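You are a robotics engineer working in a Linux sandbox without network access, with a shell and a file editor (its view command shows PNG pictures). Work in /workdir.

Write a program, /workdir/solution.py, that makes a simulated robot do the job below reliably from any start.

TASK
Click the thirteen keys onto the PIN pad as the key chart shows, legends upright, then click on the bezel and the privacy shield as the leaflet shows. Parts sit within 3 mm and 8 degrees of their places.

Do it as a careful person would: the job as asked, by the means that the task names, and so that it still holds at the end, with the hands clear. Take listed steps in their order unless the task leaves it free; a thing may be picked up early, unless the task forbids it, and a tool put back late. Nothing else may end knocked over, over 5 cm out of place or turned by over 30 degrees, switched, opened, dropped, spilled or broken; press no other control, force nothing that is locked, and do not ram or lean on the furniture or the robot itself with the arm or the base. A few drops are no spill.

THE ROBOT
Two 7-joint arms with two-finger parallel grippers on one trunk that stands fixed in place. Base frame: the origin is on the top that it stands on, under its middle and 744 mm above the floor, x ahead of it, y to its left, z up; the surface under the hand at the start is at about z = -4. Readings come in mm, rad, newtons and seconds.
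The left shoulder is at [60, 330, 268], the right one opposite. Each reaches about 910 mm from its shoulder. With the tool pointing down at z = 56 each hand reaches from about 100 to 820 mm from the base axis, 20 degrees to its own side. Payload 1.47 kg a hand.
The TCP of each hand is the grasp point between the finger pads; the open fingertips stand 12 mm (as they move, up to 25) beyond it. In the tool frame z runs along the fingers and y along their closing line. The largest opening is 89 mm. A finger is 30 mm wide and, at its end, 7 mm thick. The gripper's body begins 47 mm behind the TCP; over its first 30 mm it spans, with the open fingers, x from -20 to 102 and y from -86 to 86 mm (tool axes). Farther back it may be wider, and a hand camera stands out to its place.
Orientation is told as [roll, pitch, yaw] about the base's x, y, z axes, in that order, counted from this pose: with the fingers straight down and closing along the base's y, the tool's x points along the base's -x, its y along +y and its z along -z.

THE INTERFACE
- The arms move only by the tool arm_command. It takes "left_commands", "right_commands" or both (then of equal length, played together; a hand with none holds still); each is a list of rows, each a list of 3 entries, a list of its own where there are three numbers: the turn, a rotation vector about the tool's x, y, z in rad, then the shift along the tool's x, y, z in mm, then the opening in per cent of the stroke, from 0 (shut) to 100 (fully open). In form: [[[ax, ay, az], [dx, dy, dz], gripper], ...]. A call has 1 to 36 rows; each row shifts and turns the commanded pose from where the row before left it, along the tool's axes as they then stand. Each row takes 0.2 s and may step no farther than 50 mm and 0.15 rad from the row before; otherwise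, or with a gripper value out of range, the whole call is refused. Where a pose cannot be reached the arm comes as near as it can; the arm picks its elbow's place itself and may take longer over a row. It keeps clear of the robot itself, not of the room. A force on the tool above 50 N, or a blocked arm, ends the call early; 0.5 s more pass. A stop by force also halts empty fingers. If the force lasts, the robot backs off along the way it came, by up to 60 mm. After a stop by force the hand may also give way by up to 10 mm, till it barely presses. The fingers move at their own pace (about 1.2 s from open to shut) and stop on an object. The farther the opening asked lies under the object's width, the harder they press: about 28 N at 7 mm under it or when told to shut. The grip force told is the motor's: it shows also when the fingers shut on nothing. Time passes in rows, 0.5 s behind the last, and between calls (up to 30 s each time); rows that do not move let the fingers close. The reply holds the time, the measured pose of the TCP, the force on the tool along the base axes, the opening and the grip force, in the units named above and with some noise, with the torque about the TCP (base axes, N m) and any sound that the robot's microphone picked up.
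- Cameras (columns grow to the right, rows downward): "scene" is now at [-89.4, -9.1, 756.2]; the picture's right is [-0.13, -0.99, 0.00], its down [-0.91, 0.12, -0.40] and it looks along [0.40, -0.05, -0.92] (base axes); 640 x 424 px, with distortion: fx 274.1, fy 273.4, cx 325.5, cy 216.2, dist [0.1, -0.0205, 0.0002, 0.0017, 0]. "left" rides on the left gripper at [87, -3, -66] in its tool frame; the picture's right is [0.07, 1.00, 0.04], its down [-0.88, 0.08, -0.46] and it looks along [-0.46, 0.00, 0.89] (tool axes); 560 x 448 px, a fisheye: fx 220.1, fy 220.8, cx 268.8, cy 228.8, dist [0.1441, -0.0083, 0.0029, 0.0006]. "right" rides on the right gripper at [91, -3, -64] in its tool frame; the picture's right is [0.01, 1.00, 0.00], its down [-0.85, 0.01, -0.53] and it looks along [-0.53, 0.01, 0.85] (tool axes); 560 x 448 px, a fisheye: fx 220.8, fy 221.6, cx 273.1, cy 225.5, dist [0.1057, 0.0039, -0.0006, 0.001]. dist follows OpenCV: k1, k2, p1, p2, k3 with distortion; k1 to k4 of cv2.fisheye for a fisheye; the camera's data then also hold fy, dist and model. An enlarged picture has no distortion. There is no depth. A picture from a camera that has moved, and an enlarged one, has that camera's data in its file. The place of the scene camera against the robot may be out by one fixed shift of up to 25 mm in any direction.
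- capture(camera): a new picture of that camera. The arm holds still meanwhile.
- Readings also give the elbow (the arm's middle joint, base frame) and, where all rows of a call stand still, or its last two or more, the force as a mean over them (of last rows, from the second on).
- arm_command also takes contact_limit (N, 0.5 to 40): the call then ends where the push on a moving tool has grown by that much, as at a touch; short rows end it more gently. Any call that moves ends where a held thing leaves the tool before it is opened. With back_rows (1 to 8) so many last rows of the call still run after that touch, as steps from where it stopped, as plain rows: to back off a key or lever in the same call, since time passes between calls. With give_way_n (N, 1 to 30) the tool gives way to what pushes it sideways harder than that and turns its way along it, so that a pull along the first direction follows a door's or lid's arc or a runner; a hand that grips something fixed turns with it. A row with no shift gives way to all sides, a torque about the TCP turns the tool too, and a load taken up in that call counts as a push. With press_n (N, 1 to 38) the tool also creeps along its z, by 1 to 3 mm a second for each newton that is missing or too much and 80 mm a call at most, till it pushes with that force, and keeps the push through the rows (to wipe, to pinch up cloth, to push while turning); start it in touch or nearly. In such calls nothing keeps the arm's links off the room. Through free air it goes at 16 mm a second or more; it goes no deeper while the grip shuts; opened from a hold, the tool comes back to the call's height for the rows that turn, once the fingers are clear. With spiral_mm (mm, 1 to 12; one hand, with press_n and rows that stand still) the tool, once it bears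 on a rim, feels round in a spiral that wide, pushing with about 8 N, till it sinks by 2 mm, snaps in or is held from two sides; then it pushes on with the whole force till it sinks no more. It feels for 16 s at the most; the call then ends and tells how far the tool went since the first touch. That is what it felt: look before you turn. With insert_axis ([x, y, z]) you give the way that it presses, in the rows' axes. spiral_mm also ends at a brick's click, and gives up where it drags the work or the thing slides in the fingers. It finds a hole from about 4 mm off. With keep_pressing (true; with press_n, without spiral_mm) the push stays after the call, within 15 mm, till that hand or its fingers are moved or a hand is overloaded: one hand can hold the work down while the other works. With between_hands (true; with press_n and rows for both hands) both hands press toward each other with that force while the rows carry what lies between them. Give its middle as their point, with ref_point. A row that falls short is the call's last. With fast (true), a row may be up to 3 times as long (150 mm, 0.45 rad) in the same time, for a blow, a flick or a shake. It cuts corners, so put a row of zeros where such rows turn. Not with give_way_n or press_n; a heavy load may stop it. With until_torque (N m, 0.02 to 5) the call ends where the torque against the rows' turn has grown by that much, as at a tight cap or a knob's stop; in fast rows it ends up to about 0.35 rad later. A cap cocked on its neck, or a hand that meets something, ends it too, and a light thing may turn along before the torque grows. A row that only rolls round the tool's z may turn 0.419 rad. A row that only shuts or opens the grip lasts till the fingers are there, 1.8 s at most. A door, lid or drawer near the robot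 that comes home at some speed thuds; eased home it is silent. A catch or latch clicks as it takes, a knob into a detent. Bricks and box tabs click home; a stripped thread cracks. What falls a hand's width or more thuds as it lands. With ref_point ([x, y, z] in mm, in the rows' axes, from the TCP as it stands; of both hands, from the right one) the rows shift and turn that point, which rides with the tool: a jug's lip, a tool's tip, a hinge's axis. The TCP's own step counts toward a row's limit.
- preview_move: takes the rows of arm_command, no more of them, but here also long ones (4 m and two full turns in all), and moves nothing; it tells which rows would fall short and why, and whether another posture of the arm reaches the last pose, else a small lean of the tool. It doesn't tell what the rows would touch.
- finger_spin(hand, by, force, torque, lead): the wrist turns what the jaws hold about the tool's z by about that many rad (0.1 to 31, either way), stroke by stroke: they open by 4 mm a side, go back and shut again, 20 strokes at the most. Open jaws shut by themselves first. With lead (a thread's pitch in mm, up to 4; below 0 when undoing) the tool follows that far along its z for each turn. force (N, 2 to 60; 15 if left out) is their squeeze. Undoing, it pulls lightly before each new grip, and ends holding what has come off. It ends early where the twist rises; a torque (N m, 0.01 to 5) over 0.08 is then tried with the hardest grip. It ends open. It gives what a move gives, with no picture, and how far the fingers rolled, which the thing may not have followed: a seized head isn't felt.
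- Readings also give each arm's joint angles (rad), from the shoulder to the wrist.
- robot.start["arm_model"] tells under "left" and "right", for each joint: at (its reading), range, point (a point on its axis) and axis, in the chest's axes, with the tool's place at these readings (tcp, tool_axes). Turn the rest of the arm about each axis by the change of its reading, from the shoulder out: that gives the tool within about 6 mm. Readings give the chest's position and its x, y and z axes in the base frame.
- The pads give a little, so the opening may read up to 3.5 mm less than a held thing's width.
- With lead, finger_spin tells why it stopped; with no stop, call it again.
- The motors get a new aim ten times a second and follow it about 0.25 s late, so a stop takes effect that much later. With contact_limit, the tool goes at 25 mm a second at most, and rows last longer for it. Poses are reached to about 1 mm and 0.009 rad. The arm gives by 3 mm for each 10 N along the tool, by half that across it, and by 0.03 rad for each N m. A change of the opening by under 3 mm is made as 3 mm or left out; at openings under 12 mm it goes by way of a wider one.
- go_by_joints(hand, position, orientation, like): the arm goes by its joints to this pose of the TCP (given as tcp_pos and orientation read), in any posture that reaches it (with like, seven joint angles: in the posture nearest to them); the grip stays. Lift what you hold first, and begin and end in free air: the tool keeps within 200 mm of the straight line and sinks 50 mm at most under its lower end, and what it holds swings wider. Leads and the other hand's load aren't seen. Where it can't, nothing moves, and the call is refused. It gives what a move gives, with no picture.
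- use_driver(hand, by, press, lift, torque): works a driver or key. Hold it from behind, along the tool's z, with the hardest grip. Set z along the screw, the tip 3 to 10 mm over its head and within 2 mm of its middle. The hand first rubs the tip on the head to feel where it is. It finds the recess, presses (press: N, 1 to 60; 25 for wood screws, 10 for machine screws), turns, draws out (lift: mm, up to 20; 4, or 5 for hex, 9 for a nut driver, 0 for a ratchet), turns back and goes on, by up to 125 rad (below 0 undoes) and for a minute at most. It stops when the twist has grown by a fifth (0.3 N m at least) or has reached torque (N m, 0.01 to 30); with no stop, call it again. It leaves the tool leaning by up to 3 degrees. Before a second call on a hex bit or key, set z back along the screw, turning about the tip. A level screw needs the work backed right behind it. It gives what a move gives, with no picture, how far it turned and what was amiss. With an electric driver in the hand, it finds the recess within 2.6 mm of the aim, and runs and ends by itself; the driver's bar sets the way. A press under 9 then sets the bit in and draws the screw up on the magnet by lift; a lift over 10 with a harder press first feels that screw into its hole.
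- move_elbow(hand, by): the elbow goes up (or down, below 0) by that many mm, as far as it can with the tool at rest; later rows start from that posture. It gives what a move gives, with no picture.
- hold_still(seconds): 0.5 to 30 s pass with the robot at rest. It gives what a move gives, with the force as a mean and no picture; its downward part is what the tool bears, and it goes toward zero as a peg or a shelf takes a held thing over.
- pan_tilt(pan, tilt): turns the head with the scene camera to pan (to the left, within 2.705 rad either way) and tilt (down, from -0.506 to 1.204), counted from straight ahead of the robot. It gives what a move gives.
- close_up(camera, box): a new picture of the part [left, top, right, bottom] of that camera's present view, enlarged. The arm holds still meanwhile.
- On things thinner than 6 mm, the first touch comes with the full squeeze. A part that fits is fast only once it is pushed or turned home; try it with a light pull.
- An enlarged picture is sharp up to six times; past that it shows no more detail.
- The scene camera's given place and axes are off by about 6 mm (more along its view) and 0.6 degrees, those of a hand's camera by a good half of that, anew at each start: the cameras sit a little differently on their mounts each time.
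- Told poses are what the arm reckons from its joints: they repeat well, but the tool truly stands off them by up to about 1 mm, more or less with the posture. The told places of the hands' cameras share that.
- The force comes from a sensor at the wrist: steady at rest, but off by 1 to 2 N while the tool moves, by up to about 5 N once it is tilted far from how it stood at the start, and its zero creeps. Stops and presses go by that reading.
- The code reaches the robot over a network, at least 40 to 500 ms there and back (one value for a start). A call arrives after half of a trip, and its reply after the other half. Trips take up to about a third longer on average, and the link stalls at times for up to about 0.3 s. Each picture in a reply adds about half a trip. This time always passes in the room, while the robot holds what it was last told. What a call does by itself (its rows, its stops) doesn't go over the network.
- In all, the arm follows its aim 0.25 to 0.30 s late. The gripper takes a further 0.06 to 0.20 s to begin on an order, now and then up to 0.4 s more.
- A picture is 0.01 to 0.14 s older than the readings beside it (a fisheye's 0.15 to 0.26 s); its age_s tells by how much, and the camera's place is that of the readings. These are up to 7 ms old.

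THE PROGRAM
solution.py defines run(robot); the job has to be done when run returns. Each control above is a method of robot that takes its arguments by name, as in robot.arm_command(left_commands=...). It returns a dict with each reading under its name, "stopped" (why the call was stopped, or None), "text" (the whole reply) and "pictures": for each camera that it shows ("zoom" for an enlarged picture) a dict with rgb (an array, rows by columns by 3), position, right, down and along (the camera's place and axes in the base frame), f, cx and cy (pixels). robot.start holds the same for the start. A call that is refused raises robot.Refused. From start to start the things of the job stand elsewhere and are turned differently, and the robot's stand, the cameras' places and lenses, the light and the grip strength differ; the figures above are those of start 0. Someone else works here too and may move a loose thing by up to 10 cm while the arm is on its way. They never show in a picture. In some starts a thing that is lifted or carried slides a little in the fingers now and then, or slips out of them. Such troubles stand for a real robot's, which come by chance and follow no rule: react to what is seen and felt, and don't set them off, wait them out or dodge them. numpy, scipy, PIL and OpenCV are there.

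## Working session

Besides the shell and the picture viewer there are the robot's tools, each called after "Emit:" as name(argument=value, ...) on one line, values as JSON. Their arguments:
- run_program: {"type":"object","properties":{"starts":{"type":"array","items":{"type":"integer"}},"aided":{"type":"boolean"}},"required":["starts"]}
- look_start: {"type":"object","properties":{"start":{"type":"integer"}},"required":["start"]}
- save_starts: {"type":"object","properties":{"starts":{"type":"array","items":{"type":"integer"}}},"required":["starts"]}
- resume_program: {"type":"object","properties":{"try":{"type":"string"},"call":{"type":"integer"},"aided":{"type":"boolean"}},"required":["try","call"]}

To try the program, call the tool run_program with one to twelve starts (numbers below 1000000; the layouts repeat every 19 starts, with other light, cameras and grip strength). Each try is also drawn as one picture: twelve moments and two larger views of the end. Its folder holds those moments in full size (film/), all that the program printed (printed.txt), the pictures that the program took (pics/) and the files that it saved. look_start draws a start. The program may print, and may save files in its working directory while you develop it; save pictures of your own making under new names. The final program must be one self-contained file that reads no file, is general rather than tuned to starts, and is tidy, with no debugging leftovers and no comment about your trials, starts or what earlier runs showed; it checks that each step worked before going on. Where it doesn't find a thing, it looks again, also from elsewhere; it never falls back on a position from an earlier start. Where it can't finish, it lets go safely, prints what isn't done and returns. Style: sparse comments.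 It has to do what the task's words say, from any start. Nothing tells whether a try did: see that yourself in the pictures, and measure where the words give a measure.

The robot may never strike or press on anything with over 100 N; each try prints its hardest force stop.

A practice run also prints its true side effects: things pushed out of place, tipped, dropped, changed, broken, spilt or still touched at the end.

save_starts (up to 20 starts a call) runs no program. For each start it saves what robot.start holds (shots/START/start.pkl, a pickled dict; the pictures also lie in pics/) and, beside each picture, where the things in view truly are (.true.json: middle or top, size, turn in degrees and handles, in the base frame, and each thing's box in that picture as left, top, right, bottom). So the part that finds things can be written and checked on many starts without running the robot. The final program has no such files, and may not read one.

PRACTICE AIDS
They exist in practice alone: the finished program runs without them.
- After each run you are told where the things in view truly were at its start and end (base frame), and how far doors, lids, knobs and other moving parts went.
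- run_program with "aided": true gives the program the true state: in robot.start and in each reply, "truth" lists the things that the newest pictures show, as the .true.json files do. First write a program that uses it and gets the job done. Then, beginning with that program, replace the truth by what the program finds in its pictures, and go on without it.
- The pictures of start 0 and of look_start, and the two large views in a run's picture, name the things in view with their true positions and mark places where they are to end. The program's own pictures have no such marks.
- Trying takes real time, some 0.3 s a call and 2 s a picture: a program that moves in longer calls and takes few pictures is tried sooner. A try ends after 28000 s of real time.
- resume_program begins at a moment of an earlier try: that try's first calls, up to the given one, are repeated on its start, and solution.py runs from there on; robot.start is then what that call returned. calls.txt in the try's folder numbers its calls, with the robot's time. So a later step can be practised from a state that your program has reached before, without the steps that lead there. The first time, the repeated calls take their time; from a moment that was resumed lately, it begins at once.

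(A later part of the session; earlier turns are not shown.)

View /workdir/pics/m.png

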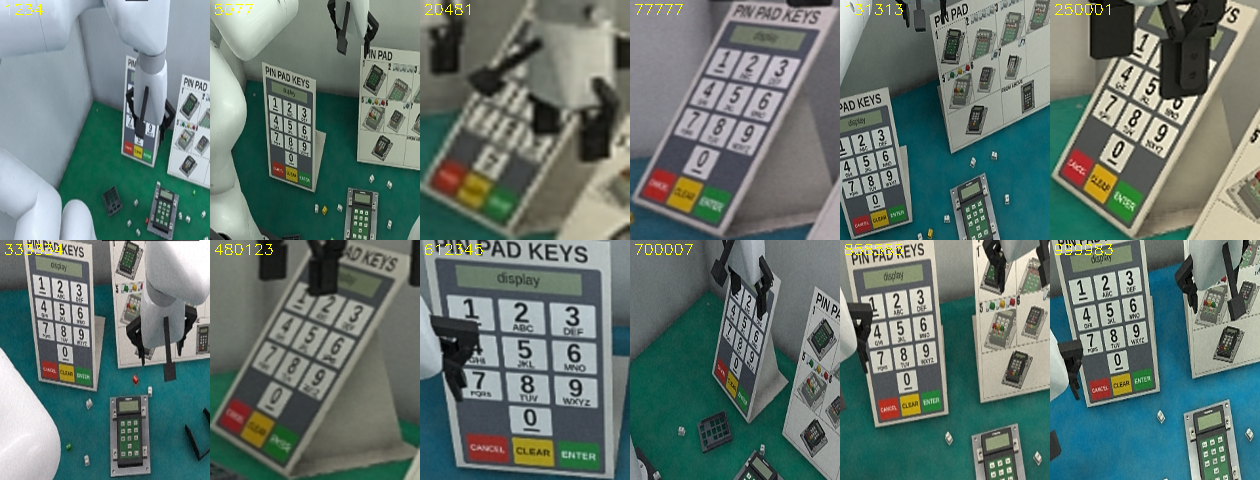

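Emit:
run_program(starts=[1915,10219,42236,95028,172910,266013,380397,503507,627008,760080,874001,988000])

```text
start 1915: the program ran to its end; ended at 921 s after 594 calls; force stops 0; side effects: none; picture: runs/023_start1915/film.png
truly, at the start (base frame, mm): number one key middle [394.0, 119.0, 5.0], turned -84.0 degrees; number two key middle [326.0, 261.0, 5.0], turned -62.0 degrees; number three key middle [303.0, -142.0, 5.0], turned 28.0 degrees; number four key middle [257.0, -7.0, 5.0], turned -41.0 degrees; number five key middle [186.0, -86.0, 5.0], turned -1.0 degrees; number six key middle [304.0, -182.0, 5.0], turned 108.0 degrees; number seven key middle [290.0, 148.0, 5.0], turned 53.0 degrees; number eight key middle [339.0, -102.0, 5.0], turned 177.0 degrees; number nine key middle [330.0, -287.0, 5.0], turned -39.0 degrees; number zero key middle [118.0, -63.0, 5.0], turned -155.0 degrees; cancel key middle [173.0, -22.0, 5.0], turned -59.0 degrees; clear key middle [280.0, -227.0, 5.0], turned 171.0 degrees; enter key middle [364.0, 91.0, 5.0], turned -63.0 degrees; key bezel middle [183.0, 79.0, 7.0], turned 175.0 degrees; privacy shield middle [424.0, -146.0, 17.0], turned 136.0 degrees; pin pad leaflet middle [644.0, -196.0, 132.0], turned -90.0 degrees
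truly, at the end (base frame, mm): number one key middle [383.0, 10.0, 36.0], turned -89.0 degrees; number two key middle [384.0, -12.0, 36.0], turned -88.0 degrees; number three key middle [385.0, -34.0, 36.0], turned -88.0 degrees; number four key middle [366.0, 9.0, 36.0], turned -88.0 degrees; number five key middle [367.0, -13.0, 36.0], turned -88.0 degrees; number six key middle [368.0, -35.0, 36.0], turned -87.0 degrees; number seven key middle [349.0, 9.0, 36.0], turned -87.0 degrees; number eight key middle [350.0, -13.0, 36.0], turned -88.0 degrees; number nine key middle [351.0, -35.0, 36.0], turned -90.0 degrees; number zero key middle [333.0, -14.0, 36.0], turned -87.0 degrees; cancel key middle [315.0, 7.0, 36.0], turned -88.0 degrees; clear key middle [316.0, -15.0, 36.0], turned -87.0 degrees; enter key middle [317.0, -37.0, 36.0], turned -88.0 degrees; key bezel middle [352.0, -13.0, 37.0], turned -88.0 degrees; privacy shield middle [357.0, -13.0, 53.0], turned -88.0 degrees

start 10219: the program ran to its end; ended at 1225 s after 759 calls; force stops 0; side effects: none; picture: runs/023_start10219/film.png
truly, at the start (base frame, mm): number one key middle [216.0, -294.0, 2.0], turned -5.0 degrees; number two key middle [455.0, -89.0, 2.0], turned -89.0 degrees; number three key middle [373.0, -282.0, 2.0], turned 59.0 degrees; number four key middle [424.0, -346.0, 2.0], turned 155.0 degrees; number five key middle [278.0, 287.0, 2.0], turned -56.0 degrees; number six key middle [464.0, -133.0, 2.0], turned -164.0 degrees; number seven key middle [273.0, 176.0, 2.0], turned -85.0 degrees; number eight key middle [301.0, 105.0, 2.0], turned 106.0 degrees; number nine key middle [219.0, -60.0, 2.0], turned 1.0 degrees; number zero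 key middle [171.0, 303.0, 2.0], turned -50.0 degrees; cancel key middle [107.0, -237.0, 2.0], turned -116.0 degrees; clear key middle [362.0, -70.0, 2.0], turned -53.0 degrees; enter key middle [187.0, 20.0, 2.0], turned -69.0 degrees; key bezel middle [350.0, 186.0, 4.0], turned 87.0 degrees; privacy shield middle [295.0, -200.0, 14.0], turned -164.0 degrees; pin pad leaflet middle [652.0, -105.0, 129.0], turned -76.0 degrees
truly, at the end (base frame, mm): number one key middle [363.0, 44.0, 33.0], turned -78.0 degrees; number two key middle [368.0, 22.0, 33.0], turned -78.0 degrees; number three key middle [372.0, 0.0, 33.0], turned -79.0 degrees; number four key middle [347.0, 40.0, 33.0], turned -79.0 degrees; number five key middle [351.0, 19.0, 33.0], turned -79.0 degrees; number six key middle [356.0, -3.0, 33.0], turned -77.0 degrees; number seven key middle [330.0, 37.0, 33.0], turned -79.0 degrees; number eight key middle [335.0, 15.0, 33.0], turned -80.0 degrees; number nine key middle [339.0, -6.0, 33.0], turned -78.0 degrees; number zero key middle [318.0, 12.0, 33.0], turned -81.0 degrees; cancel key middle [297.0, 30.0, 33.0], turned -79.0 degrees; clear key middle [301.0, 8.0, 33.0], turned -79.0 degrees; enter key middle [306.0, -13.0, 33.0], turned -80.0 degrees; key bezel middle [336.0, 16.0, 35.0], turned -79.0 degrees; privacy shield middle [341.0, 17.0, 51.0], turned -79.0 degrees

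start 42236: the program ran to its end; ended at 1082 s after 682 calls; force stops 0; side effects: none; picture: runs/023_start42236/film.png
truly, at the start (base frame, mm): number one key middle [396.0, -53.0, -1.0], turned 81.0 degrees; number two key middle [444.0, -126.0, -1.0], turned -36.0 degrees; number three key middle [355.0, -156.0, -1.0], turned 120.0 degrees; number four key middle [418.0, -195.0, -1.0], turned 32.0 degrees; number five key middle [475.0, 141.0, -1.0], turned 85.0 degrees; number six key middle [394.0, -11.0, -1.0], turned 28.0 degrees; number seven key middle [269.0, 241.0, -1.0], turned -29.0 degrees; number eight key middle [357.0, 236.0, -1.0], turned -26.0 degrees; number nine key middle [147.0, 252.0, -1.0], turned -1.0 degrees; number zero key middle [255.0, 184.0, -1.0], turned 66.0 degrees; cancel key middle [310.0, 153.0, -1.0], turned 2.0 degrees; clear key middle [183.0, 201.0, -1.0], turned -32.0 degrees; enter key middle [509.0, -60.0, -1.0], turned -3.0 degrees; key bezel middle [314.0, 364.0, 2.0], turned -40.0 degrees; privacy shield middle [217.0, 18.0, 12.0], turned -162.0 degrees; pin pad leaflet middle [652.0, -94.0, 126.0], turned -86.0 degrees
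truly, at the end (base frame, mm): number one key middle [387.0, 102.0, 30.0], turned -87.0 degrees; number two key middle [388.0, 80.0, 30.0], turned -87.0 degrees; number three key middle [390.0, 58.0, 30.0], turned -87.0 degrees; number four key middle [370.0, 101.0, 30.0], turned -87.0 degrees; number five key middle [371.0, 79.0, 30.0], turned -86.0 degrees; number six key middle [373.0, 57.0, 30.0], turned -89.0 degrees; number seven key middle [353.0, 100.0, 30.0], turned -87.0 degrees; number eight key middle [354.0, 78.0, 30.0], turned -88.0 degrees; number nine key middle [356.0, 56.0, 30.0], turned -88.0 degrees; number zero key middle [337.0, 77.0, 30.0], turned -87.0 degrees; cancel key middle [319.0, 98.0, 30.0], turned -86.0 degrees; clear key middle [320.0, 76.0, 30.0], turned -87.0 degrees; enter key middle [322.0, 54.0, 30.0], turned -88.0 degrees; key bezel middle [356.0, 78.0, 32.0], turned -87.0 degrees; privacy shield middle [361.0, 78.0, 48.0], turned -87.0 degrees

start 95028: the program ran to its end; ended at 1388 s after 887 calls; force stops 0; side effects: none; picture: runs/023_start95028/film.png
truly, at the start (base frame, mm): number one key middle [324.0, -266.0, 1.0], turned 170.0 degrees; number two key middle [307.0, -223.0, 1.0], turned 101.0 degrees; number three key middle [81.0, 96.0, 1.0], turned -1.0 degrees; number four key middle [400.0, 84.0, 1.0], turned -150.0 degrees; number five key middle [257.0, 320.0, 1.0], turned -58.0 degrees; number six key middle [54.0, -229.0, 1.0], turned 87.0 degrees; number seven key middle [206.0, -119.0, 1.0], turned 27.0 degrees; number eight key middle [-5.0, -92.0, 1.0], turned 59.0 degrees; number nine key middle [133.0, 281.0, 1.0], turned -9.0 degrees; number zero key middle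 [178.0, 182.0, 1.0], turned -159.0 degrees; cancel key middle [244.0, -277.0, 1.0], turned -101.0 degrees; clear key middle [187.0, 139.0, 1.0], turned 25.0 degrees; enter key middle [171.0, -16.0, 1.0], turned 109.0 degrees; key bezel middle [330.0, 239.0, 3.0], turned -116.0 degrees; privacy shield middle [375.0, -144.0, 13.0], turned 35.0 degrees; pin pad leaflet middle [577.0, -143.0, 128.0], turned -88.0 degrees
truly, at the end (base frame, mm): number one key middle [308.0, 53.0, 32.0], turned -87.0 degrees; number two key middle [309.0, 31.0, 32.0], turned -89.0 degrees; number three key middle [310.0, 9.0, 32.0], turned -88.0 degrees; number four key middle [291.0, 52.0, 32.0], turned -88.0 degrees; number five key middle [292.0, 30.0, 32.0], turned -88.0 degrees; number six key middle [293.0, 8.0, 32.0], turned -88.0 degrees; number seven key middle [274.0, 52.0, 32.0], turned -87.0 degrees; number eight key middle [275.0, 30.0, 32.0], turned -86.0 degrees; number nine key middle [276.0, 8.0, 32.0], turned -88.0 degrees; number zero key middle [258.0, 29.0, 32.0], turned -88.0 degrees; cancel key middle [240.0, 50.0, 32.0], turned -88.0 degrees; clear key middle [241.0, 28.0, 32.0], turned -86.0 degrees; enter key middle [242.0, 6.0, 32.0], turned -88.0 degrees; key bezel middle [277.0, 30.0, 33.0], turned -87.0 degrees; privacy shield middle [282.0, 30.0, 49.0], turned -87.0 degrees; carton of lens covers middle [593.0, -468.0, 133.0], turned -85.0 degrees

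start 172910: the program ran to its end; ended at 1328 s after 1033 calls; force stops 0; side effects: none; picture: runs/023_start172910/film.png
truly, at the start (base frame, mm): number one key middle [391.0, 227.0, 3.0], turned -98.0 degrees; number two key middle [245.0, 387.0, 3.0], turned -16.0 degrees; number three key middle [251.0, -137.0, 3.0], turned 142.0 degrees; number four key middle [380.0, -58.0, 3.0], turned -76.0 degrees; number five key middle [40.0, -91.0, 3.0], turned -79.0 degrees; number six key middle [261.0, 303.0, 3.0], turned -19.0 degrees; number seven key middle [360.0, -225.0, 3.0], turned 97.0 degrees; number eight key middle [286.0, -113.0, 3.0], turned 127.0 degrees; number nine key middle [175.0, 140.0, 3.0], turned 75.0 degrees; number zero key middle [257.0, -342.0, 3.0], turned 56.0 degrees; cancel key middle [179.0, -17.0, 3.0], turned 8.0 degrees; clear key middle [428.0, 296.0, 3.0], turned 50.0 degrees; enter key middle [158.0, 266.0, 3.0], turned -45.0 degrees; key bezel middle [300.0, 199.0, 6.0], turned 92.0 degrees; privacy shield middle [380.0, -130.0, 16.0], turned -72.0 degrees; pin pad leaflet middle [584.0, -154.0, 130.0], turned -93.0 degrees
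truly, at the end (base frame, mm): number one key middle [328.0, 75.0, 34.0], turned -93.0 degrees; number two key middle [327.0, 53.0, 34.0], turned -92.0 degrees; number three key middle [326.0, 31.0, 34.0], turned -93.0 degrees; number four key middle [311.0, 76.0, 34.0], turned -92.0 degrees; number five key middle [310.0, 54.0, 34.0], turned -92.0 degrees; number six key middle [309.0, 32.0, 34.0], turned -93.0 degrees; number seven key middle [294.0, 77.0, 34.0], turned -92.0 degrees; number eight key middle [293.0, 55.0, 34.0], turned -93.0 degrees; number nine key middle [292.0, 33.0, 34.0], turned -93.0 degrees; number zero key middle [276.0, 56.0, 34.0], turned -91.0 degrees; cancel key middle [260.0, 78.0, 34.0], turned -93.0 degrees; clear key middle [259.0, 56.0, 34.0], turned -93.0 degrees; enter key middle [258.0, 34.0, 34.0], turned -94.0 degrees; key bezel middle [295.0, 55.0, 36.0], turned -93.0 degrees; privacy shield middle [300.0, 55.0, 52.0], turned -93.0 degrees; carton of lens covers middle [569.0, -484.0, 135.0], turned -85.0 degrees

start 266013: the program ran to its end; ended at 1225 s after 763 calls; force stops 0; side effects: none; picture: runs/023_start266013/film.png
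truly, at the start (base frame, mm): number one key middle [296.0, 318.0, -4.0], turned 25.0 degrees; number two key middle [384.0, 80.0, -4.0], turned 20.0 degrees; number three key middle [297.0, 203.0, -4.0], turned 63.0 degrees; number four key middle [266.0, 119.0, -4.0], turned -14.0 degrees; number five key middle [175.0, -221.0, -4.0], turned 87.0 degrees; number six key middle [243.0, -134.0, -4.0], turned -159.0 degrees; number seven key middle [179.0, -167.0, -4.0], turned -109.0 degrees; number eight key middle [202.0, 88.0, -4.0], turned -125.0 degrees; number nine key middle [176.0, 183.0, -4.0], turned -172.0 degrees; number zero key middle [251.0, 208.0, -4.0], turned 24.0 degrees; cancel key middle [117.0, -75.0, -4.0], turned 123.0 degrees; clear key middle [85.0, -3.0, -4.0], turned -15.0 degrees; enter key middle [16.0, -202.0, -4.0], turned -110.0 degrees; key bezel middle [63.0, 111.0, -1.0], turned 172.0 degrees; privacy shield middle [241.0, -306.0, 9.0], turned 94.0 degrees; key chart middle [551.0, 135.0, 123.0], turned -107.0 degrees
truly, at the end (base frame, mm): number one key middle [275.0, -5.0, 27.0], turned -104.0 degrees; number two key middle [269.0, -27.0, 27.0], turned -105.0 degrees; number three key middle [264.0, -48.0, 27.0], turned -106.0 degrees; number four key middle [258.0, -1.0, 27.0], turned -103.0 degrees; number five key middle [253.0, -22.0, 27.0], turned -105.0 degrees; number six key middle [247.0, -44.0, 27.0], turned -104.0 degrees; number seven key middle [242.0, 3.0, 27.0], turned -105.0 degrees; number eight key middle [236.0, -18.0, 27.0], turned -104.0 degrees; number nine key middle [231.0, -40.0, 27.0], turned -105.0 degrees; number zero key middle [220.0, -14.0, 27.0], turned -107.0 degrees; cancel key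 middle [209.0, 11.0, 27.0], turned -106.0 degrees; clear key middle [203.0, -10.0, 27.0], turned -101.0 degrees; enter key middle [198.0, -31.0, 27.0], turned -105.0 degrees; key bezel middle [238.0, -19.0, 29.0], turned -104.0 degrees; privacy shield middle [243.0, -20.0, 45.0], turned -104.0 degrees; carton of lens covers middle [415.0, -603.0, 128.0], turned -111.0 degrees

start 380397: the program ran to its end; ended at 1178 s after 740 calls; force stops 0; side effects: none; picture: runs/023_start380397/film.png
truly, at the start (base frame, mm): number one key middle [198.0, -270.0, -4.0], turned -116.0 degrees; number two key middle [439.0, -291.0, -4.0], turned -11.0 degrees; number three key middle [356.0, 184.0, -4.0], turned 10.0 degrees; number four key middle [269.0, 22.0, -4.0], turned 140.0 degrees; number five key middle [477.0, -58.0, -4.0], turned -12.0 degrees; number six key middle [263.0, -17.0, -4.0], turned -121.0 degrees; number seven key middle [194.0, 169.0, -4.0], turned 132.0 degrees; number eight key middle [99.0, -5.0, -4.0], turned -88.0 degrees; number nine key middle [485.0, 161.0, -4.0], turned -66.0 degrees; number zero key middle [408.0, 364.0, -4.0], turned -136.0 degrees; cancel key middle [514.0, -11.0, -4.0], turned 39.0 degrees; clear key middle [206.0, -106.0, -4.0], turned 140.0 degrees; enter key middle [396.0, 242.0, -4.0], turned -75.0 degrees; key bezel middle [178.0, 91.0, -1.0], turned 88.0 degrees; privacy shield middle [344.0, -217.0, 9.0], turned 110.0 degrees; pin pad leaflet middle [629.0, -171.0, 123.0], turned -95.0 degrees
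truly, at the end (base frame, mm): number one key middle [404.0, 50.0, 27.0], turned -97.0 degrees; number two key middle [402.0, 29.0, 27.0], turned -98.0 degrees; number three key middle [399.0, 7.0, 27.0], turned -95.0 degrees; number four key middle [388.0, 52.0, 27.0], turned -98.0 degrees; number five key middle [385.0, 31.0, 27.0], turned -97.0 degrees; number six key middle [382.0, 9.0, 27.0], turned -97.0 degrees; number seven key middle [371.0, 54.0, 27.0], turned -98.0 degrees; number eight key middle [368.0, 33.0, 27.0], turned -97.0 degrees; number nine key middle [365.0, 11.0, 27.0], turned -98.0 degrees; number zero key middle [351.0, 35.0, 27.0], turned -97.0 degrees; cancel key middle [337.0, 59.0, 27.0], turned -97.0 degrees; clear key middle [334.0, 37.0, 27.0], turned -97.0 degrees; enter key middle [332.0, 15.0, 27.0], turned -97.0 degrees; key bezel middle [370.0, 32.0, 29.0], turned -97.0 degrees; privacy shield middle [375.0, 32.0, 45.0], turned -97.0 degrees

start 503507: the program ran to its end; ended at 1504 s after 760 calls; force stops 0; side effects: none; picture: runs/023_start503507/film.png
truly, at the start (base frame, mm): number one key middle [93.0, 5.0, 0.0], turned -105.0 degrees; number two key middle [314.0, -299.0, 0.0], turned -37.0 degrees; number three key middle [141.0, 284.0, 0.0], turned 30.0 degrees; number four key middle [464.0, -286.0, 0.0], turned -13.0 degrees; number five key middle [451.0, -118.0, 0.0], turned 82.0 degrees; number six key middle [409.0, -321.0, 0.0], turned -35.0 degrees; number seven key middle [123.0, 217.0, 0.0], turned 176.0 degrees; number eight key middle [160.0, 168.0, 0.0], turned 120.0 degrees; number nine key middle [420.0, 72.0, 0.0], turned 35.0 degrees; number zero key middle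 [228.0, 286.0, 0.0], turned 89.0 degrees; cancel key middle [185.0, -95.0, 0.0], turned -38.0 degrees; clear key middle [373.0, -197.0, 0.0], turned -92.0 degrees; enter key middle [235.0, -190.0, 0.0], turned 32.0 degrees; key bezel middle [261.0, 164.0, 2.0], turned -144.0 degrees; privacy shield middle [284.0, -394.0, 12.0], turned -36.0 degrees; key chart middle [549.0, 240.0, 127.0], turned -65.0 degrees
truly, at the end (base frame, mm): number one key middle [354.0, 0.0, 31.0], turned -81.0 degrees; number two key middle [357.0, -21.0, 31.0], turned -81.0 degrees; number three key middle [361.0, -43.0, 31.0], turned -83.0 degrees; number four key middle [337.0, -2.0, 31.0], turned -80.0 degrees; number five key middle [341.0, -24.0, 31.0], turned -82.0 degrees; number six key middle [344.0, -46.0, 31.0], turned -82.0 degrees; number seven key middle [321.0, -5.0, 31.0], turned -84.0 degrees; number eight key middle [324.0, -26.0, 31.0], turned -80.0 degrees; number nine key middle [327.0, -48.0, 31.0], turned -81.0 degrees; number zero key middle [307.0, -29.0, 31.0], turned -83.0 degrees; cancel key middle [287.0, -10.0, 31.0], turned -82.0 degrees; clear key middle [290.0, -31.0, 31.0], turned -81.0 degrees; enter key middle [293.0, -53.0, 31.0], turned -83.0 degrees; key bezel middle [326.0, -26.0, 33.0], turned -81.0 degrees; privacy shield middle [331.0, -25.0, 49.0], turned -81.0 degrees

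start 627008: the program ran to its end; ended at 1127 s after 718 calls; force stops 0; side effects: none; picture: runs/023_start627008/film.png
truly, at the start (base frame, mm): number one key middle [212.0, 266.0, 2.0], turned 91.0 degrees; number two key middle [247.0, -321.0, 2.0], turned 163.0 degrees; number three key middle [202.0, -1.0, 2.0], turned -143.0 degrees; number four key middle [211.0, 355.0, 2.0], turned -144.0 degrees; number five key middle [205.0, 70.0, 2.0], turned -60.0 degrees; number six key middle [384.0, 145.0, 2.0], turned -62.0 degrees; number seven key middle [287.0, -401.0, 2.0], turned 157.0 degrees; number eight key middle [148.0, 199.0, 2.0], turned -105.0 degrees; number nine key middle [442.0, -13.0, 2.0], turned -138.0 degrees; number zero key middle [223.0, -98.0, 2.0], turned -29.0 degrees; cancel key middle [147.0, 20.0, 2.0], turned -138.0 degrees; clear key middle [220.0, -218.0, 2.0], turned -151.0 degrees; enter key middle [241.0, 138.0, 2.0], turned -91.0 degrees; key bezel middle [338.0, -143.0, 4.0], turned -88.0 degrees; privacy shield middle [374.0, -296.0, 14.0], turned 14.0 degrees; key chart middle [605.0, 167.0, 129.0], turned -83.0 degrees
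truly, at the end (base frame, mm): number one key middle [357.0, 30.0, 33.0], turned -94.0 degrees; number two key middle [355.0, 8.0, 33.0], turned -96.0 degrees; number three key middle [354.0, -14.0, 33.0], turned -94.0 degrees; number four key middle [340.0, 31.0, 33.0], turned -93.0 degrees; number five key middle [338.0, 9.0, 33.0], turned -94.0 degrees; number six key middle [337.0, -13.0, 33.0], turned -95.0 degrees; number seven key middle [323.0, 32.0, 33.0], turned -95.0 degrees; number eight key middle [322.0, 10.0, 33.0], turned -94.0 degrees; number nine key middle [320.0, -12.0, 33.0], turned -95.0 degrees; number zero key middle [305.0, 11.0, 33.0], turned -93.0 degrees; cancel key middle [289.0, 34.0, 33.0], turned -94.0 degrees; clear key middle [288.0, 12.0, 33.0], turned -94.0 degrees; enter key middle [286.0, -10.0, 33.0], turned -95.0 degrees; key bezel middle [324.0, 10.0, 34.0], turned -94.0 degrees; privacy shield middle [329.0, 10.0, 51.0], turned -94.0 degrees; carton of lens covers middle [612.0, -524.0, 134.0], turned -102.0 degrees

start 760080: the program ran to its end; ended at 1298 s after 800 calls; force stops 0; side effects: none; picture: runs/023_start760080/film.png
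truly, at the start (base frame, mm): number one key middle [310.0, 67.0, -1.0], turned -91.0 degrees; number two key middle [257.0, -339.0, -1.0], turned 79.0 degrees; number three key middle [451.0, -115.0, -1.0], turned 74.0 degrees; number four key middle [115.0, -99.0, -1.0], turned -8.0 degrees; number five key middle [340.0, -151.0, -1.0], turned -180.0 degrees; number six key middle [273.0, 162.0, -1.0], turned 18.0 degrees; number seven key middle [223.0, -138.0, -1.0], turned -97.0 degrees; number eight key middle [106.0, 95.0, -1.0], turned -91.0 degrees; number nine key middle [440.0, -35.0, -1.0], turned -30.0 degrees; number zero key middle [137.0, -201.0, -1.0], turned 135.0 degrees; cancel key middle [180.0, -152.0, -1.0], turned 21.0 degrees; clear key middle [280.0, 127.0, -1.0], turned -18.0 degrees; enter key middle [212.0, 61.0, -1.0], turned -99.0 degrees; key bezel middle [119.0, 211.0, 1.0], turned -65.0 degrees; privacy shield middle [389.0, -443.0, 11.0], turned -168.0 degrees; key chart middle [395.0, 305.0, 126.0], turned -83.0 degrees
truly, at the end (base frame, mm): number one key middle [314.0, -8.0, 30.0], turned -77.0 degrees; number two key middle [319.0, -30.0, 30.0], turned -76.0 degrees; number three key middle [325.0, -51.0, 30.0], turned -76.0 degrees; number four key middle [298.0, -12.0, 30.0], turned -76.0 degrees; number five key middle [303.0, -34.0, 30.0], turned -76.0 degrees; number six key middle [308.0, -55.0, 30.0], turned -76.0 degrees; number seven key middle [281.0, -16.0, 30.0], turned -76.0 degrees; number eight key middle [286.0, -38.0, 30.0], turned -77.0 degrees; number nine key middle [292.0, -59.0, 30.0], turned -79.0 degrees; number zero key middle [270.0, -42.0, 30.0], turned -76.0 degrees; cancel key middle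 [248.0, -25.0, 30.0], turned -75.0 degrees; clear key middle [253.0, -46.0, 30.0], turned -77.0 degrees; enter key middle [259.0, -67.0, 30.0], turned -77.0 degrees; key bezel middle [288.0, -37.0, 31.0], turned -76.0 degrees; privacy shield middle [293.0, -36.0, 47.0], turned -76.0 degrees; key chart middle [395.0, 305.0, 126.0], turned -83.0 degrees

start 874001: the program ran to its end; ended at 1233 s after 676 calls; force stops 0; side effects: none; picture: runs/023_start874001/film.png
truly, at the start (base frame, mm): number one key middle [108.0, -71.0, 3.0], turned -1.0 degrees; number two key middle [106.0, -238.0, 3.0], turned -73.0 degrees; number three key middle [372.0, -175.0, 3.0], turned 130.0 degrees; number four key middle [468.0, 393.0, 3.0], turned 71.0 degrees; number five key middle [262.0, -122.0, 3.0], turned -96.0 degrees; number six key middle [377.0, 284.0, 3.0], turned -96.0 degrees; number seven key middle [431.0, -81.0, 3.0], turned -100.0 degrees; number eight key middle [297.0, 276.0, 3.0], turned -98.0 degrees; number nine key middle [483.0, 182.0, 3.0], turned 4.0 degrees; number zero key middle [248.0, 402.0, 3.0], turned -125.0 degrees; cancel key middle [426.0, -5.0, 3.0], turned 85.0 degrees; clear key middle [224.0, 209.0, 3.0], turned -44.0 degrees; enter key middle [498.0, -142.0, 3.0], turned 123.0 degrees; key bezel middle [198.0, 48.0, 5.0], turned 165.0 degrees; privacy shield middle [327.0, -59.0, 15.0], turned 173.0 degrees; pin pad leaflet middle [644.0, -117.0, 130.0], turned -87.0 degrees
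truly, at the end (base frame, mm): number one key middle [380.0, 97.0, 34.0], turned -88.0 degrees; number two key middle [381.0, 76.0, 34.0], turned -88.0 degrees; number three key middle [382.0, 54.0, 34.0], turned -89.0 degrees; number four key middle [363.0, 97.0, 34.0], turned -88.0 degrees; number five key middle [364.0, 75.0, 34.0], turned -89.0 degrees; number six key middle [365.0, 53.0, 34.0], turned -88.0 degrees; number seven key middle [346.0, 96.0, 34.0], turned -88.0 degrees; number eight key middle [347.0, 74.0, 34.0], turned -88.0 degrees; number nine key middle [348.0, 52.0, 34.0], turned -86.0 degrees; number zero key middle [330.0, 74.0, 34.0], turned -89.0 degrees; cancel key middle [312.0, 95.0, 34.0], turned -88.0 degrees; clear key middle [313.0, 73.0, 34.0], turned -88.0 degrees; enter key middle [314.0, 51.0, 34.0], turned -89.0 degrees; key bezel middle [349.0, 74.0, 35.0], turned -88.0 degrees; privacy shield middle [354.0, 75.0, 51.0], turned -88.0 degrees

start 988000: the program ran to its end; ended at 1030 s after 643 calls; force stops 0; side effects: none; picture: runs/023_start988000/film.png
truly, at the start (base frame, mm): number one key middle [470.0, 181.0, 2.0], turned -147.0 degrees; number two key middle [368.0, -236.0, 2.0], turned 117.0 degrees; number three key middle [300.0, 130.0, 2.0], turned 169.0 degrees; number four key middle [382.0, -155.0, 2.0], turned -3.0 degrees; number five key middle [167.0, 273.0, 2.0], turned -23.0 degrees; number six key middle [189.0, 121.0, 2.0], turned 24.0 degrees; number seven key middle [143.0, 38.0, 2.0], turned 155.0 degrees; number eight key middle [210.0, -154.0, 2.0], turned 157.0 degrees; number nine key middle [296.0, -123.0, 2.0], turned -91.0 degrees; number zero key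 middle [261.0, 119.0, 2.0], turned 125.0 degrees; cancel key middle [289.0, 179.0, 2.0], turned 89.0 degrees; clear key middle [313.0, -330.0, 2.0], turned -87.0 degrees; enter key middle [177.0, -179.0, 2.0], turned -154.0 degrees; key bezel middle [111.0, -56.0, 5.0], turned 78.0 degrees; privacy shield middle [389.0, 170.0, 15.0], turned 76.0 degrees; pin pad leaflet middle [590.0, -222.0, 129.0], turned -97.0 degrees
truly, at the end (base frame, mm): number one key middle [351.0, 17.0, 33.0], turned -94.0 degrees; number two key middle [349.0, -5.0, 33.0], turned -95.0 degrees; number three key middle [348.0, -27.0, 33.0], turned -94.0 degrees; number four key middle [334.0, 18.0, 33.0], turned -94.0 degrees; number five key middle [332.0, -4.0, 33.0], turned -94.0 degrees; number six key middle [331.0, -26.0, 33.0], turned -94.0 degrees; number seven key middle [317.0, 19.0, 33.0], turned -92.0 degrees; number eight key middle [315.0, -3.0, 33.0], turned -92.0 degrees; number nine key middle [314.0, -25.0, 33.0], turned -93.0 degrees; number zero key middle [298.0, -2.0, 33.0], turned -95.0 degrees; cancel key middle [283.0, 21.0, 33.0], turned -93.0 degrees; clear key middle [281.0, -1.0, 33.0], turned -94.0 degrees; enter key middle [280.0, -23.0, 33.0], turned -96.0 degrees; key bezel middle [317.0, -3.0, 35.0], turned -93.0 degrees; privacy shield middle [322.0, -3.0, 51.0], turned -93.0 degrees; carton of lens covers middle [610.0, -535.0, 134.0], turned -102.0 degrees
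```

```bash
cd /workdir && md5sum solution.py && cat runs/023_*/printed.txt | wc -c; ls runs/023_start1915; sed -n '118,150p' runs/023_start1915/calls.txt | cut -c1-150; grep -c -i "left the tool" runs/023_*/calls.txt runs/021_start77/calls.txt | cut -c6- | tr '\n' ' '
python3 - <<'E'
import glob,cv2,numpy as np,os
ims=[]
for d in sorted(glob.glob('/workdir/runs/023_*')):
    im=cv2.imread(d+'/film.png')[400:600,960:1280].copy();cv2.putText(im,d.split('start')[1],(200,190),0,.6,(0,255,255),2);ims.append(im)
cv2.imwrite('/workdir/pics/end.png',np.vstack([np.hstack(ims[k:k+4]) for k in (0,4,8)]))
E
```

```text
0c2cf8f4c2de8d0b2cc1f232d8b37733  solution.py
0
calls.txt
film
film.png
pics
printed.txt
solution.py
118 205.6 s arm_command
119 208.0 s arm_command
120 209.6 s arm_command
121 209.8 s preview_move
122 211.9 s arm_command
123 212.4 s close_up
124 213.1 s close_up
125 213.6 s preview_move
126 216.2 s arm_command
127 216.8 s close_up
128 217.8 s preview_move
129 218.6 s arm_command
130 221.6 s arm_command
131 222.2 s close_up
132 223.1 s arm_command
133 225.7 s arm_command
134 227.2 s arm_command
135 229.2 s arm_command
136 230.6 s arm_command
137 230.7 s preview_move
138 233.3 s arm_command
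139 233.9 s close_up
140 235.0 s arm_command
141 236.4 s arm_command
142 239.7 s arm_command
143 240.9 s arm_command
144 242.2 s arm_command
145 243.4 s arm_command
146 244.6 s arm_command
147 248.1 s arm_command
148 249.7 s arm_command
149 251.3 s arm_command
150 252.1 s arm_command
023_start10219/calls.txt:0 023_start172910/calls.txt:0 023_start1915/calls.txt:0 023_start266013/calls.txt:0 023_start380397/calls.txt:0 023_start42236/calls.txt:0 023_start503507/calls.txt:0 023_start627008/calls.txt:0 023_start760080/calls.txt:0 023_start874001/calls.txt:0 023_start95028/calls.txt:0 023_start988000/calls.txt:0 021_start77/calls.txt:0 
```

View /workdir/pics/end.png

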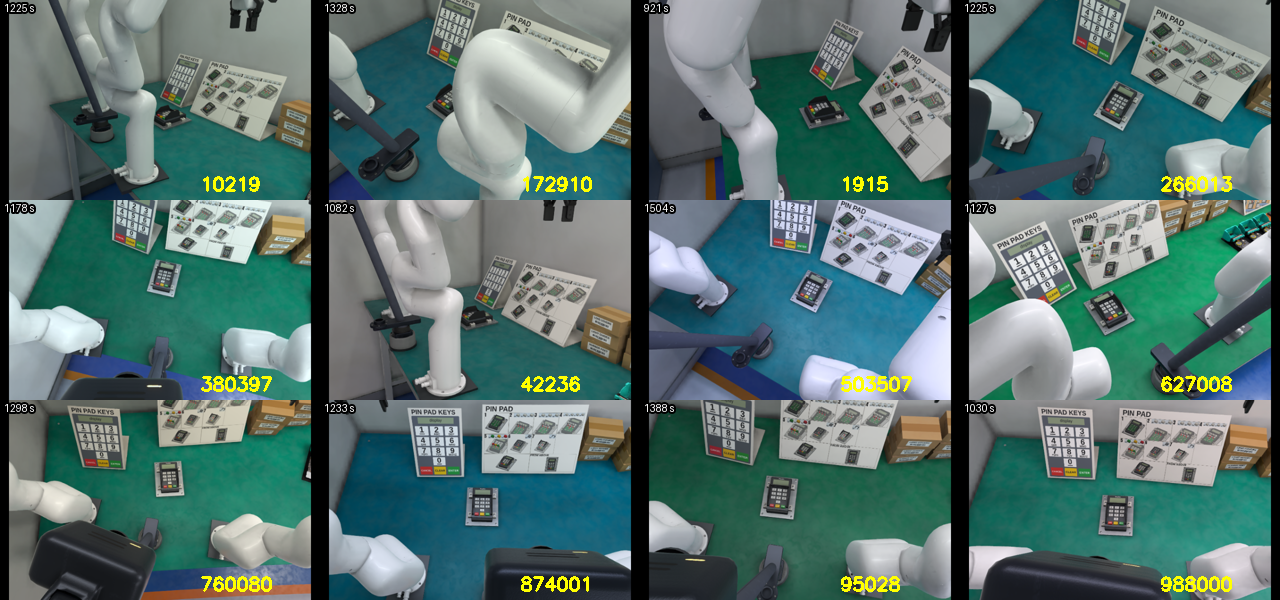

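Emit:
run_program(starts=[3802,57003,114005,228006,456011,684012,912014])

```text
start 3802: the program ran to its end; ended at 1110 s after 634 calls; force stops 0; side effects: none; picture: runs/024_start3802/film.png
truly, at the start (base frame, mm): number one key middle [456.0, 46.0, -2.0], turned -88.0 degrees; number two key middle [345.0, -158.0, -2.0], turned -53.0 degrees; number three key middle [242.0, 291.0, -2.0], turned 117.0 degrees; number four key middle [471.0, -247.0, -2.0], turned -61.0 degrees; number five key middle [369.0, -191.0, -2.0], turned 100.0 degrees; number six key middle [271.0, 164.0, -2.0], turned -80.0 degrees; number seven key middle [424.0, -131.0, -2.0], turned 158.0 degrees; number eight key middle [216.0, -108.0, -2.0], turned -19.0 degrees; number nine key middle [322.0, 89.0, -2.0], turned 140.0 degrees; number zero key middle [281.0, 208.0, -2.0], turned 74.0 degrees; cancel key middle [302.0, -102.0, -2.0], turned 29.0 degrees; clear key middle [239.0, -296.0, -2.0], turned 154.0 degrees; enter key middle [388.0, 95.0, -2.0], turned 128.0 degrees; key bezel middle [357.0, 254.0, 1.0], turned 171.0 degrees; privacy shield middle [368.0, -264.0, 11.0], turned 92.0 degrees; key chart middle [610.0, 178.0, 125.0], turned -90.0 degrees
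truly, at the end (base frame, mm): number one key middle [373.0, 11.0, 29.0], turned -87.0 degrees; number two key middle [374.0, -11.0, 29.0], turned -87.0 degrees; number three key middle [375.0, -33.0, 29.0], turned -88.0 degrees; number four key middle [356.0, 10.0, 29.0], turned -89.0 degrees; number five key middle [357.0, -12.0, 29.0], turned -88.0 degrees; number six key middle [358.0, -34.0, 29.0], turned -87.0 degrees; number seven key middle [339.0, 9.0, 29.0], turned -88.0 degrees; number eight key middle [340.0, -13.0, 29.0], turned -87.0 degrees; number nine key middle [341.0, -35.0, 29.0], turned -88.0 degrees; number zero key middle [323.0, -14.0, 29.0], turned -87.0 degrees; cancel key middle [305.0, 7.0, 29.0], turned -87.0 degrees; clear key middle [306.0, -15.0, 29.0], turned -88.0 degrees; enter key middle [307.0, -37.0, 29.0], turned -88.0 degrees; key bezel middle [342.0, -13.0, 31.0], turned -88.0 degrees; privacy shield middle [347.0, -13.0, 47.0], turned -88.0 degrees
truly, parts that move: first receipt printer turns from 0 (shut) to 40 (open) degrees: -0 at the start, -0 to -0 on the way, -0 at the end

start 57003: the program ran to its end; ended at 1161 s after 651 calls; force stops 0; side effects: none; picture: runs/024_start57003/film.png
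truly, at the start (base frame, mm): number one key middle [309.0, 109.0, -1.0], turned 82.0 degrees; number two key middle [343.0, -308.0, -1.0], turned -33.0 degrees; number three key middle [410.0, -105.0, -1.0], turned 15.0 degrees; number four key middle [313.0, -125.0, -1.0], turned 123.0 degrees; number five key middle [207.0, -30.0, -1.0], turned -17.0 degrees; number six key middle [184.0, 27.0, -1.0], turned -171.0 degrees; number seven key middle [206.0, 137.0, -1.0], turned -65.0 degrees; number eight key middle [206.0, -185.0, -1.0], turned 120.0 degrees; number nine key middle [262.0, 140.0, -1.0], turned 32.0 degrees; number zero key middle [405.0, 105.0, -1.0], turned -68.0 degrees; cancel key middle [254.0, -103.0, -1.0], turned -166.0 degrees; clear key middle [448.0, -18.0, -1.0], turned -153.0 degrees; enter key middle [347.0, 141.0, -1.0], turned -44.0 degrees; key bezel middle [238.0, 279.0, 2.0], turned 33.0 degrees; privacy shield middle [449.0, -199.0, 12.0], turned 36.0 degrees; pin pad leaflet middle [628.0, -146.0, 126.0], turned -82.0 degrees
truly, at the end (base frame, mm): number one key middle [347.0, 15.0, 30.0], turned -82.0 degrees; number two key middle [350.0, -7.0, 30.0], turned -84.0 degrees; number three key middle [353.0, -29.0, 30.0], turned -82.0 degrees; number four key middle [330.0, 13.0, 30.0], turned -81.0 degrees; number five key middle [333.0, -9.0, 30.0], turned -83.0 degrees; number six key middle [336.0, -31.0, 30.0], turned -82.0 degrees; number seven key middle [313.0, 10.0, 30.0], turned -81.0 degrees; number eight key middle [316.0, -11.0, 30.0], turned -82.0 degrees; number nine key middle [319.0, -33.0, 30.0], turned -81.0 degrees; number zero key middle [299.0, -14.0, 30.0], turned -82.0 degrees; cancel key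 middle [279.0, 6.0, 30.0], turned -81.0 degrees; clear key middle [282.0, -16.0, 30.0], turned -83.0 degrees; enter key middle [285.0, -38.0, 30.0], turned -81.0 degrees; key bezel middle [318.0, -11.0, 32.0], turned -82.0 degrees; privacy shield middle [323.0, -10.0, 48.0], turned -82.0 degrees

start 114005: the program ran to its end; ended at 1165 s after 660 calls; force stops 0; side effects: none; picture: runs/024_start114005/film.png
truly, at the start (base frame, mm): number one key middle [132.0, 169.0, -4.0], turned -110.0 degrees; number two key middle [199.0, -258.0, -4.0], turned 46.0 degrees; number three key middle [422.0, -202.0, -4.0], turned 83.0 degrees; number four key middle [373.0, 8.0, -4.0], turned 105.0 degrees; number five key middle [216.0, -216.0, -4.0], turned 68.0 degrees; number six key middle [350.0, -268.0, -4.0], turned 111.0 degrees; number seven key middle [244.0, -392.0, -4.0], turned 117.0 degrees; number eight key middle [323.0, 81.0, -4.0], turned -161.0 degrees; number nine key middle [269.0, 123.0, -4.0], turned 151.0 degrees; number zero key middle [219.0, -80.0, -4.0], turned 140.0 degrees; cancel key middle [468.0, -134.0, -4.0], turned -40.0 degrees; clear key middle [445.0, 174.0, -4.0], turned -84.0 degrees; enter key middle [470.0, -199.0, -4.0], turned -42.0 degrees; key bezel middle [171.0, 58.0, -1.0], turned 165.0 degrees; privacy shield middle [391.0, -341.0, 9.0], turned -61.0 degrees; key chart middle [618.0, 81.0, 124.0], turned -97.0 degrees
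truly, at the end (base frame, mm): number one key middle [360.0, -86.0, 28.0], turned -92.0 degrees; number two key middle [359.0, -108.0, 28.0], turned -93.0 degrees; number three key middle [358.0, -130.0, 28.0], turned -93.0 degrees; number four key middle [343.0, -85.0, 28.0], turned -93.0 degrees; number five key middle [342.0, -107.0, 28.0], turned -93.0 degrees; number six key middle [341.0, -129.0, 28.0], turned -91.0 degrees; number seven key middle [326.0, -84.0, 28.0], turned -92.0 degrees; number eight key middle [325.0, -106.0, 28.0], turned -91.0 degrees; number nine key middle [324.0, -128.0, 28.0], turned -91.0 degrees; number zero key middle [308.0, -106.0, 28.0], turned -94.0 degrees; cancel key middle [292.0, -83.0, 28.0], turned -92.0 degrees; clear key middle [291.0, -105.0, 28.0], turned -94.0 degrees; enter key middle [290.0, -127.0, 28.0], turned -92.0 degrees; key bezel middle [327.0, -107.0, 29.0], turned -93.0 degrees; privacy shield middle [332.0, -107.0, 45.0], turned -93.0 degrees

start 228006: the program ran to its end; ended at 1258 s after 693 calls; force stops 0; side effects: none; picture: runs/024_start228006/film.png
truly, at the start (base frame, mm): number one key middle [48.0, 182.0, 1.0], turned -54.0 degrees; number two key middle [362.0, 439.0, 1.0], turned -15.0 degrees; number three key middle [213.0, 10.0, 1.0], turned -69.0 degrees; number four key middle [303.0, -275.0, 1.0], turned 137.0 degrees; number five key middle [185.0, 214.0, 1.0], turned -135.0 degrees; number six key middle [284.0, 441.0, 1.0], turned 172.0 degrees; number seven key middle [384.0, -14.0, 1.0], turned 111.0 degrees; number eight key middle [198.0, 61.0, 1.0], turned 136.0 degrees; number nine key middle [296.0, 276.0, 1.0], turned 23.0 degrees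; number zero key middle [471.0, 218.0, 1.0], turned -134.0 degrees; cancel key middle [285.0, 52.0, 1.0], turned -80.0 degrees; clear key middle [234.0, 296.0, 1.0], turned 89.0 degrees; enter key middle [122.0, 35.0, 1.0], turned 136.0 degrees; key bezel middle [413.0, 284.0, 4.0], turned -97.0 degrees; privacy shield middle [393.0, -153.0, 14.0], turned -47.0 degrees; pin pad leaflet middle [592.0, -48.0, 129.0], turned -87.0 degrees
truly, at the end (base frame, mm): number one key middle [347.0, 163.0, 33.0], turned -89.0 degrees; number two key middle [347.0, 141.0, 33.0], turned -89.0 degrees; number three key middle [348.0, 119.0, 33.0], turned -87.0 degrees; number four key middle [330.0, 162.0, 33.0], turned -89.0 degrees; number five key middle [330.0, 140.0, 33.0], turned -88.0 degrees; number six key middle [331.0, 118.0, 33.0], turned -86.0 degrees; number seven key middle [313.0, 162.0, 33.0], turned -88.0 degrees; number eight key middle [313.0, 140.0, 33.0], turned -89.0 degrees; number nine key middle [314.0, 118.0, 33.0], turned -89.0 degrees; number zero key middle [296.0, 140.0, 33.0], turned -87.0 degrees; cancel key middle [279.0, 161.0, 33.0], turned -89.0 degrees; clear key middle [279.0, 139.0, 33.0], turned -88.0 degrees; enter key middle [280.0, 117.0, 33.0], turned -89.0 degrees; key bezel middle [315.0, 140.0, 34.0], turned -89.0 degrees; privacy shield middle [320.0, 140.0, 50.0], turned -89.0 degrees
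truly, parts that move: first receipt printer turns from 0 (shut) to 40 (open) degrees: -0 at the start, -0 to -0 on the way, -0 at the end

start 456011: the program ran to its end; ended at 1212 s after 674 calls; force stops 0; side effects: none; picture: runs/024_start456011/film.png
truly, at the start (base frame, mm): number one key middle [448.0, -244.0, 2.0], turned 56.0 degrees; number two key middle [256.0, -215.0, 2.0], turned 44.0 degrees; number three key middle [460.0, 183.0, 2.0], turned -74.0 degrees; number four key middle [281.0, -111.0, 2.0], turned 167.0 degrees; number five key middle [412.0, -317.0, 2.0], turned -62.0 degrees; number six key middle [411.0, -156.0, 2.0], turned -35.0 degrees; number seven key middle [293.0, -253.0, 2.0], turned -32.0 degrees; number eight key middle [236.0, -38.0, 2.0], turned 68.0 degrees; number nine key middle [340.0, -121.0, 2.0], turned 172.0 degrees; number zero key middle [402.0, -248.0, 2.0], turned -88.0 degrees; cancel key middle [502.0, 51.0, 2.0], turned -108.0 degrees; clear key middle [330.0, -212.0, 2.0], turned -174.0 degrees; enter key middle [131.0, -229.0, 2.0], turned 90.0 degrees; key bezel middle [275.0, 291.0, 5.0], turned 66.0 degrees; privacy shield middle [218.0, -354.0, 15.0], turned 157.0 degrees; carton of lens covers middle [532.0, -562.0, 134.0], turned -132.0 degrees
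truly, at the end (base frame, mm): number one key middle [394.0, -1.0, 34.0], turned -102.0 degrees; number two key middle [390.0, -23.0, 34.0], turned -102.0 degrees; number three key middle [386.0, -44.0, 34.0], turned -102.0 degrees; number four key middle [378.0, 2.0, 34.0], turned -101.0 degrees; number five key middle [373.0, -19.0, 34.0], turned -101.0 degrees; number six key middle [369.0, -41.0, 34.0], turned -99.0 degrees; number seven key middle [361.0, 6.0, 34.0], turned -100.0 degrees; number eight key middle [357.0, -16.0, 34.0], turned -102.0 degrees; number nine key middle [352.0, -38.0, 34.0], turned -104.0 degrees; number zero key middle [340.0, -13.0, 34.0], turned -101.0 degrees; cancel key middle [328.0, 12.0, 34.0], turned -101.0 degrees; clear key middle [323.0, -9.0, 34.0], turned -101.0 degrees; enter key middle [319.0, -31.0, 34.0], turned -99.0 degrees; key bezel middle [359.0, -16.0, 35.0], turned -101.0 degrees; privacy shield middle [364.0, -17.0, 51.0], turned -101.0 degrees; carton of lens covers middle [532.0, -562.0, 134.0], turned -132.0 degrees

start 684012: the program ran to its end; ended at 1135 s after 709 calls; force stops 0; side effects: none; picture: runs/024_start684012/film.png
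truly, at the start (base frame, mm): number one key middle [246.0, 37.0, 0.0], turned -37.0 degrees; number two key middle [187.0, -37.0, 0.0], turned -88.0 degrees; number three key middle [443.0, -411.0, 0.0], turned 171.0 degrees; number four key middle [244.0, 221.0, 0.0], turned 73.0 degrees; number five key middle [335.0, -155.0, 0.0], turned -75.0 degrees; number six key middle [138.0, 100.0, 0.0], turned 176.0 degrees; number seven key middle [236.0, -109.0, 0.0], turned 138.0 degrees; number eight key middle [202.0, -136.0, 0.0], turned -20.0 degrees; number nine key middle [295.0, 62.0, 0.0], turned -4.0 degrees; number zero key middle [129.0, -30.0, 0.0], turned -92.0 degrees; cancel key middle [423.0, -149.0, 0.0], turned 134.0 degrees; clear key middle [352.0, -225.0, 0.0], turned 20.0 degrees; enter key middle [178.0, -351.0, 0.0], turned -68.0 degrees; key bezel middle [362.0, 159.0, 3.0], turned 96.0 degrees; privacy shield middle [167.0, -433.0, 13.0], turned -64.0 degrees; key chart middle [559.0, 212.0, 127.0], turned -93.0 degrees
truly, at the end (base frame, mm): number one key middle [355.0, -40.0, 31.0], turned -85.0 degrees; number two key middle [357.0, -62.0, 31.0], turned -85.0 degrees; number three key middle [359.0, -84.0, 31.0], turned -86.0 degrees; number four key middle [338.0, -41.0, 31.0], turned -84.0 degrees; number five key middle [340.0, -63.0, 31.0], turned -88.0 degrees; number six key middle [342.0, -85.0, 31.0], turned -86.0 degrees; number seven key middle [321.0, -42.0, 31.0], turned -87.0 degrees; number eight key middle [323.0, -64.0, 31.0], turned -84.0 degrees; number nine key middle [325.0, -86.0, 31.0], turned -85.0 degrees; number zero key middle [306.0, -66.0, 31.0], turned -85.0 degrees; cancel key middle [287.0, -45.0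, 31.0], turned -83.0 degrees; clear key middle [289.0, -67.0, 31.0], turned -85.0 degrees; enter key middle [291.0, -89.0, 31.0], turned -87.0 degrees; key bezel middle [325.0, -64.0, 33.0], turned -85.0 degrees; privacy shield middle [330.0, -64.0, 49.0], turned -85.0 degrees

start 912014: the program ran to its end; ended at 1160 s after 669 calls; force stops 0; side effects: none; picture: runs/024_start912014/film.png
truly, at the start (base frame, mm): number one key middle [426.0, 461.0, 4.0], turned -28.0 degrees; number two key middle [317.0, 100.0, 4.0], turned -152.0 degrees; number three key middle [200.0, 187.0, 4.0], turned 32.0 degrees; number four key middle [241.0, -49.0, 4.0], turned 17.0 degrees; number five key middle [256.0, -109.0, 4.0], turned 1.0 degrees; number six key middle [122.0, 416.0, 4.0], turned -150.0 degrees; number seven key middle [121.0, 138.0, 4.0], turned 89.0 degrees; number eight key middle [263.0, 97.0, 4.0], turned 145.0 degrees; number nine key middle [269.0, 333.0, 4.0], turned -148.0 degrees; number zero key middle [211.0, 19.0, 4.0], turned 175.0 degrees; cancel key middle [286.0, 506.0, 4.0], turned -69.0 degrees; clear key middle [373.0, 440.0, 4.0], turned 9.0 degrees; enter key middle [203.0, -152.0, 4.0], turned 79.0 degrees; key bezel middle [367.0, 332.0, 6.0], turned 82.0 degrees; privacy shield middle [402.0, 45.0, 16.0], turned -127.0 degrees; pin pad leaflet middle [570.0, -23.0, 131.0], turned -98.0 degrees
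truly, at the end (base frame, mm): number one key middle [380.0, 207.0, 35.0], turned -99.0 degrees; number two key middle [377.0, 185.0, 35.0], turned -98.0 degrees; number three key middle [374.0, 163.0, 35.0], turned -97.0 degrees; number four key middle [364.0, 209.0, 35.0], turned -99.0 degrees; number five key middle [360.0, 187.0, 35.0], turned -99.0 degrees; number six key middle [357.0, 166.0, 35.0], turned -97.0 degrees; number seven key middle [347.0, 212.0, 35.0], turned -99.0 degrees; number eight key middle [343.0, 190.0, 35.0], turned -99.0 degrees; number nine key middle [340.0, 168.0, 35.0], turned -99.0 degrees; number zero key middle [327.0, 193.0, 35.0], turned -99.0 degrees; cancel key middle [313.0, 217.0, 35.0], turned -99.0 degrees; clear key middle [310.0, 195.0, 35.0], turned -98.0 degrees; enter key middle [307.0, 173.0, 35.0], turned -97.0 degrees; key bezel middle [345.0, 190.0, 37.0], turned -99.0 degrees; privacy shield middle [350.0, 189.0, 53.0], turned -99.0 degrees; carton of lens covers middle [578.0, -358.0, 136.0], turned -113.0 degrees
```

```bash
cd /workdir && cat runs/024_*/printed.txt | wc -c && md5sum solution.py runs/024_start912014/solution.py runs/023_start1915/solution.py
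```

```text
0
0c2cf8f4c2de8d0b2cc1f232d8b37733  solution.py
0c2cf8f4c2de8d0b2cc1f232d8b37733  runs/024_start912014/solution.py
0c2cf8f4c2de8d0b2cc1f232d8b37733  runs/023_start1915/solution.py
```

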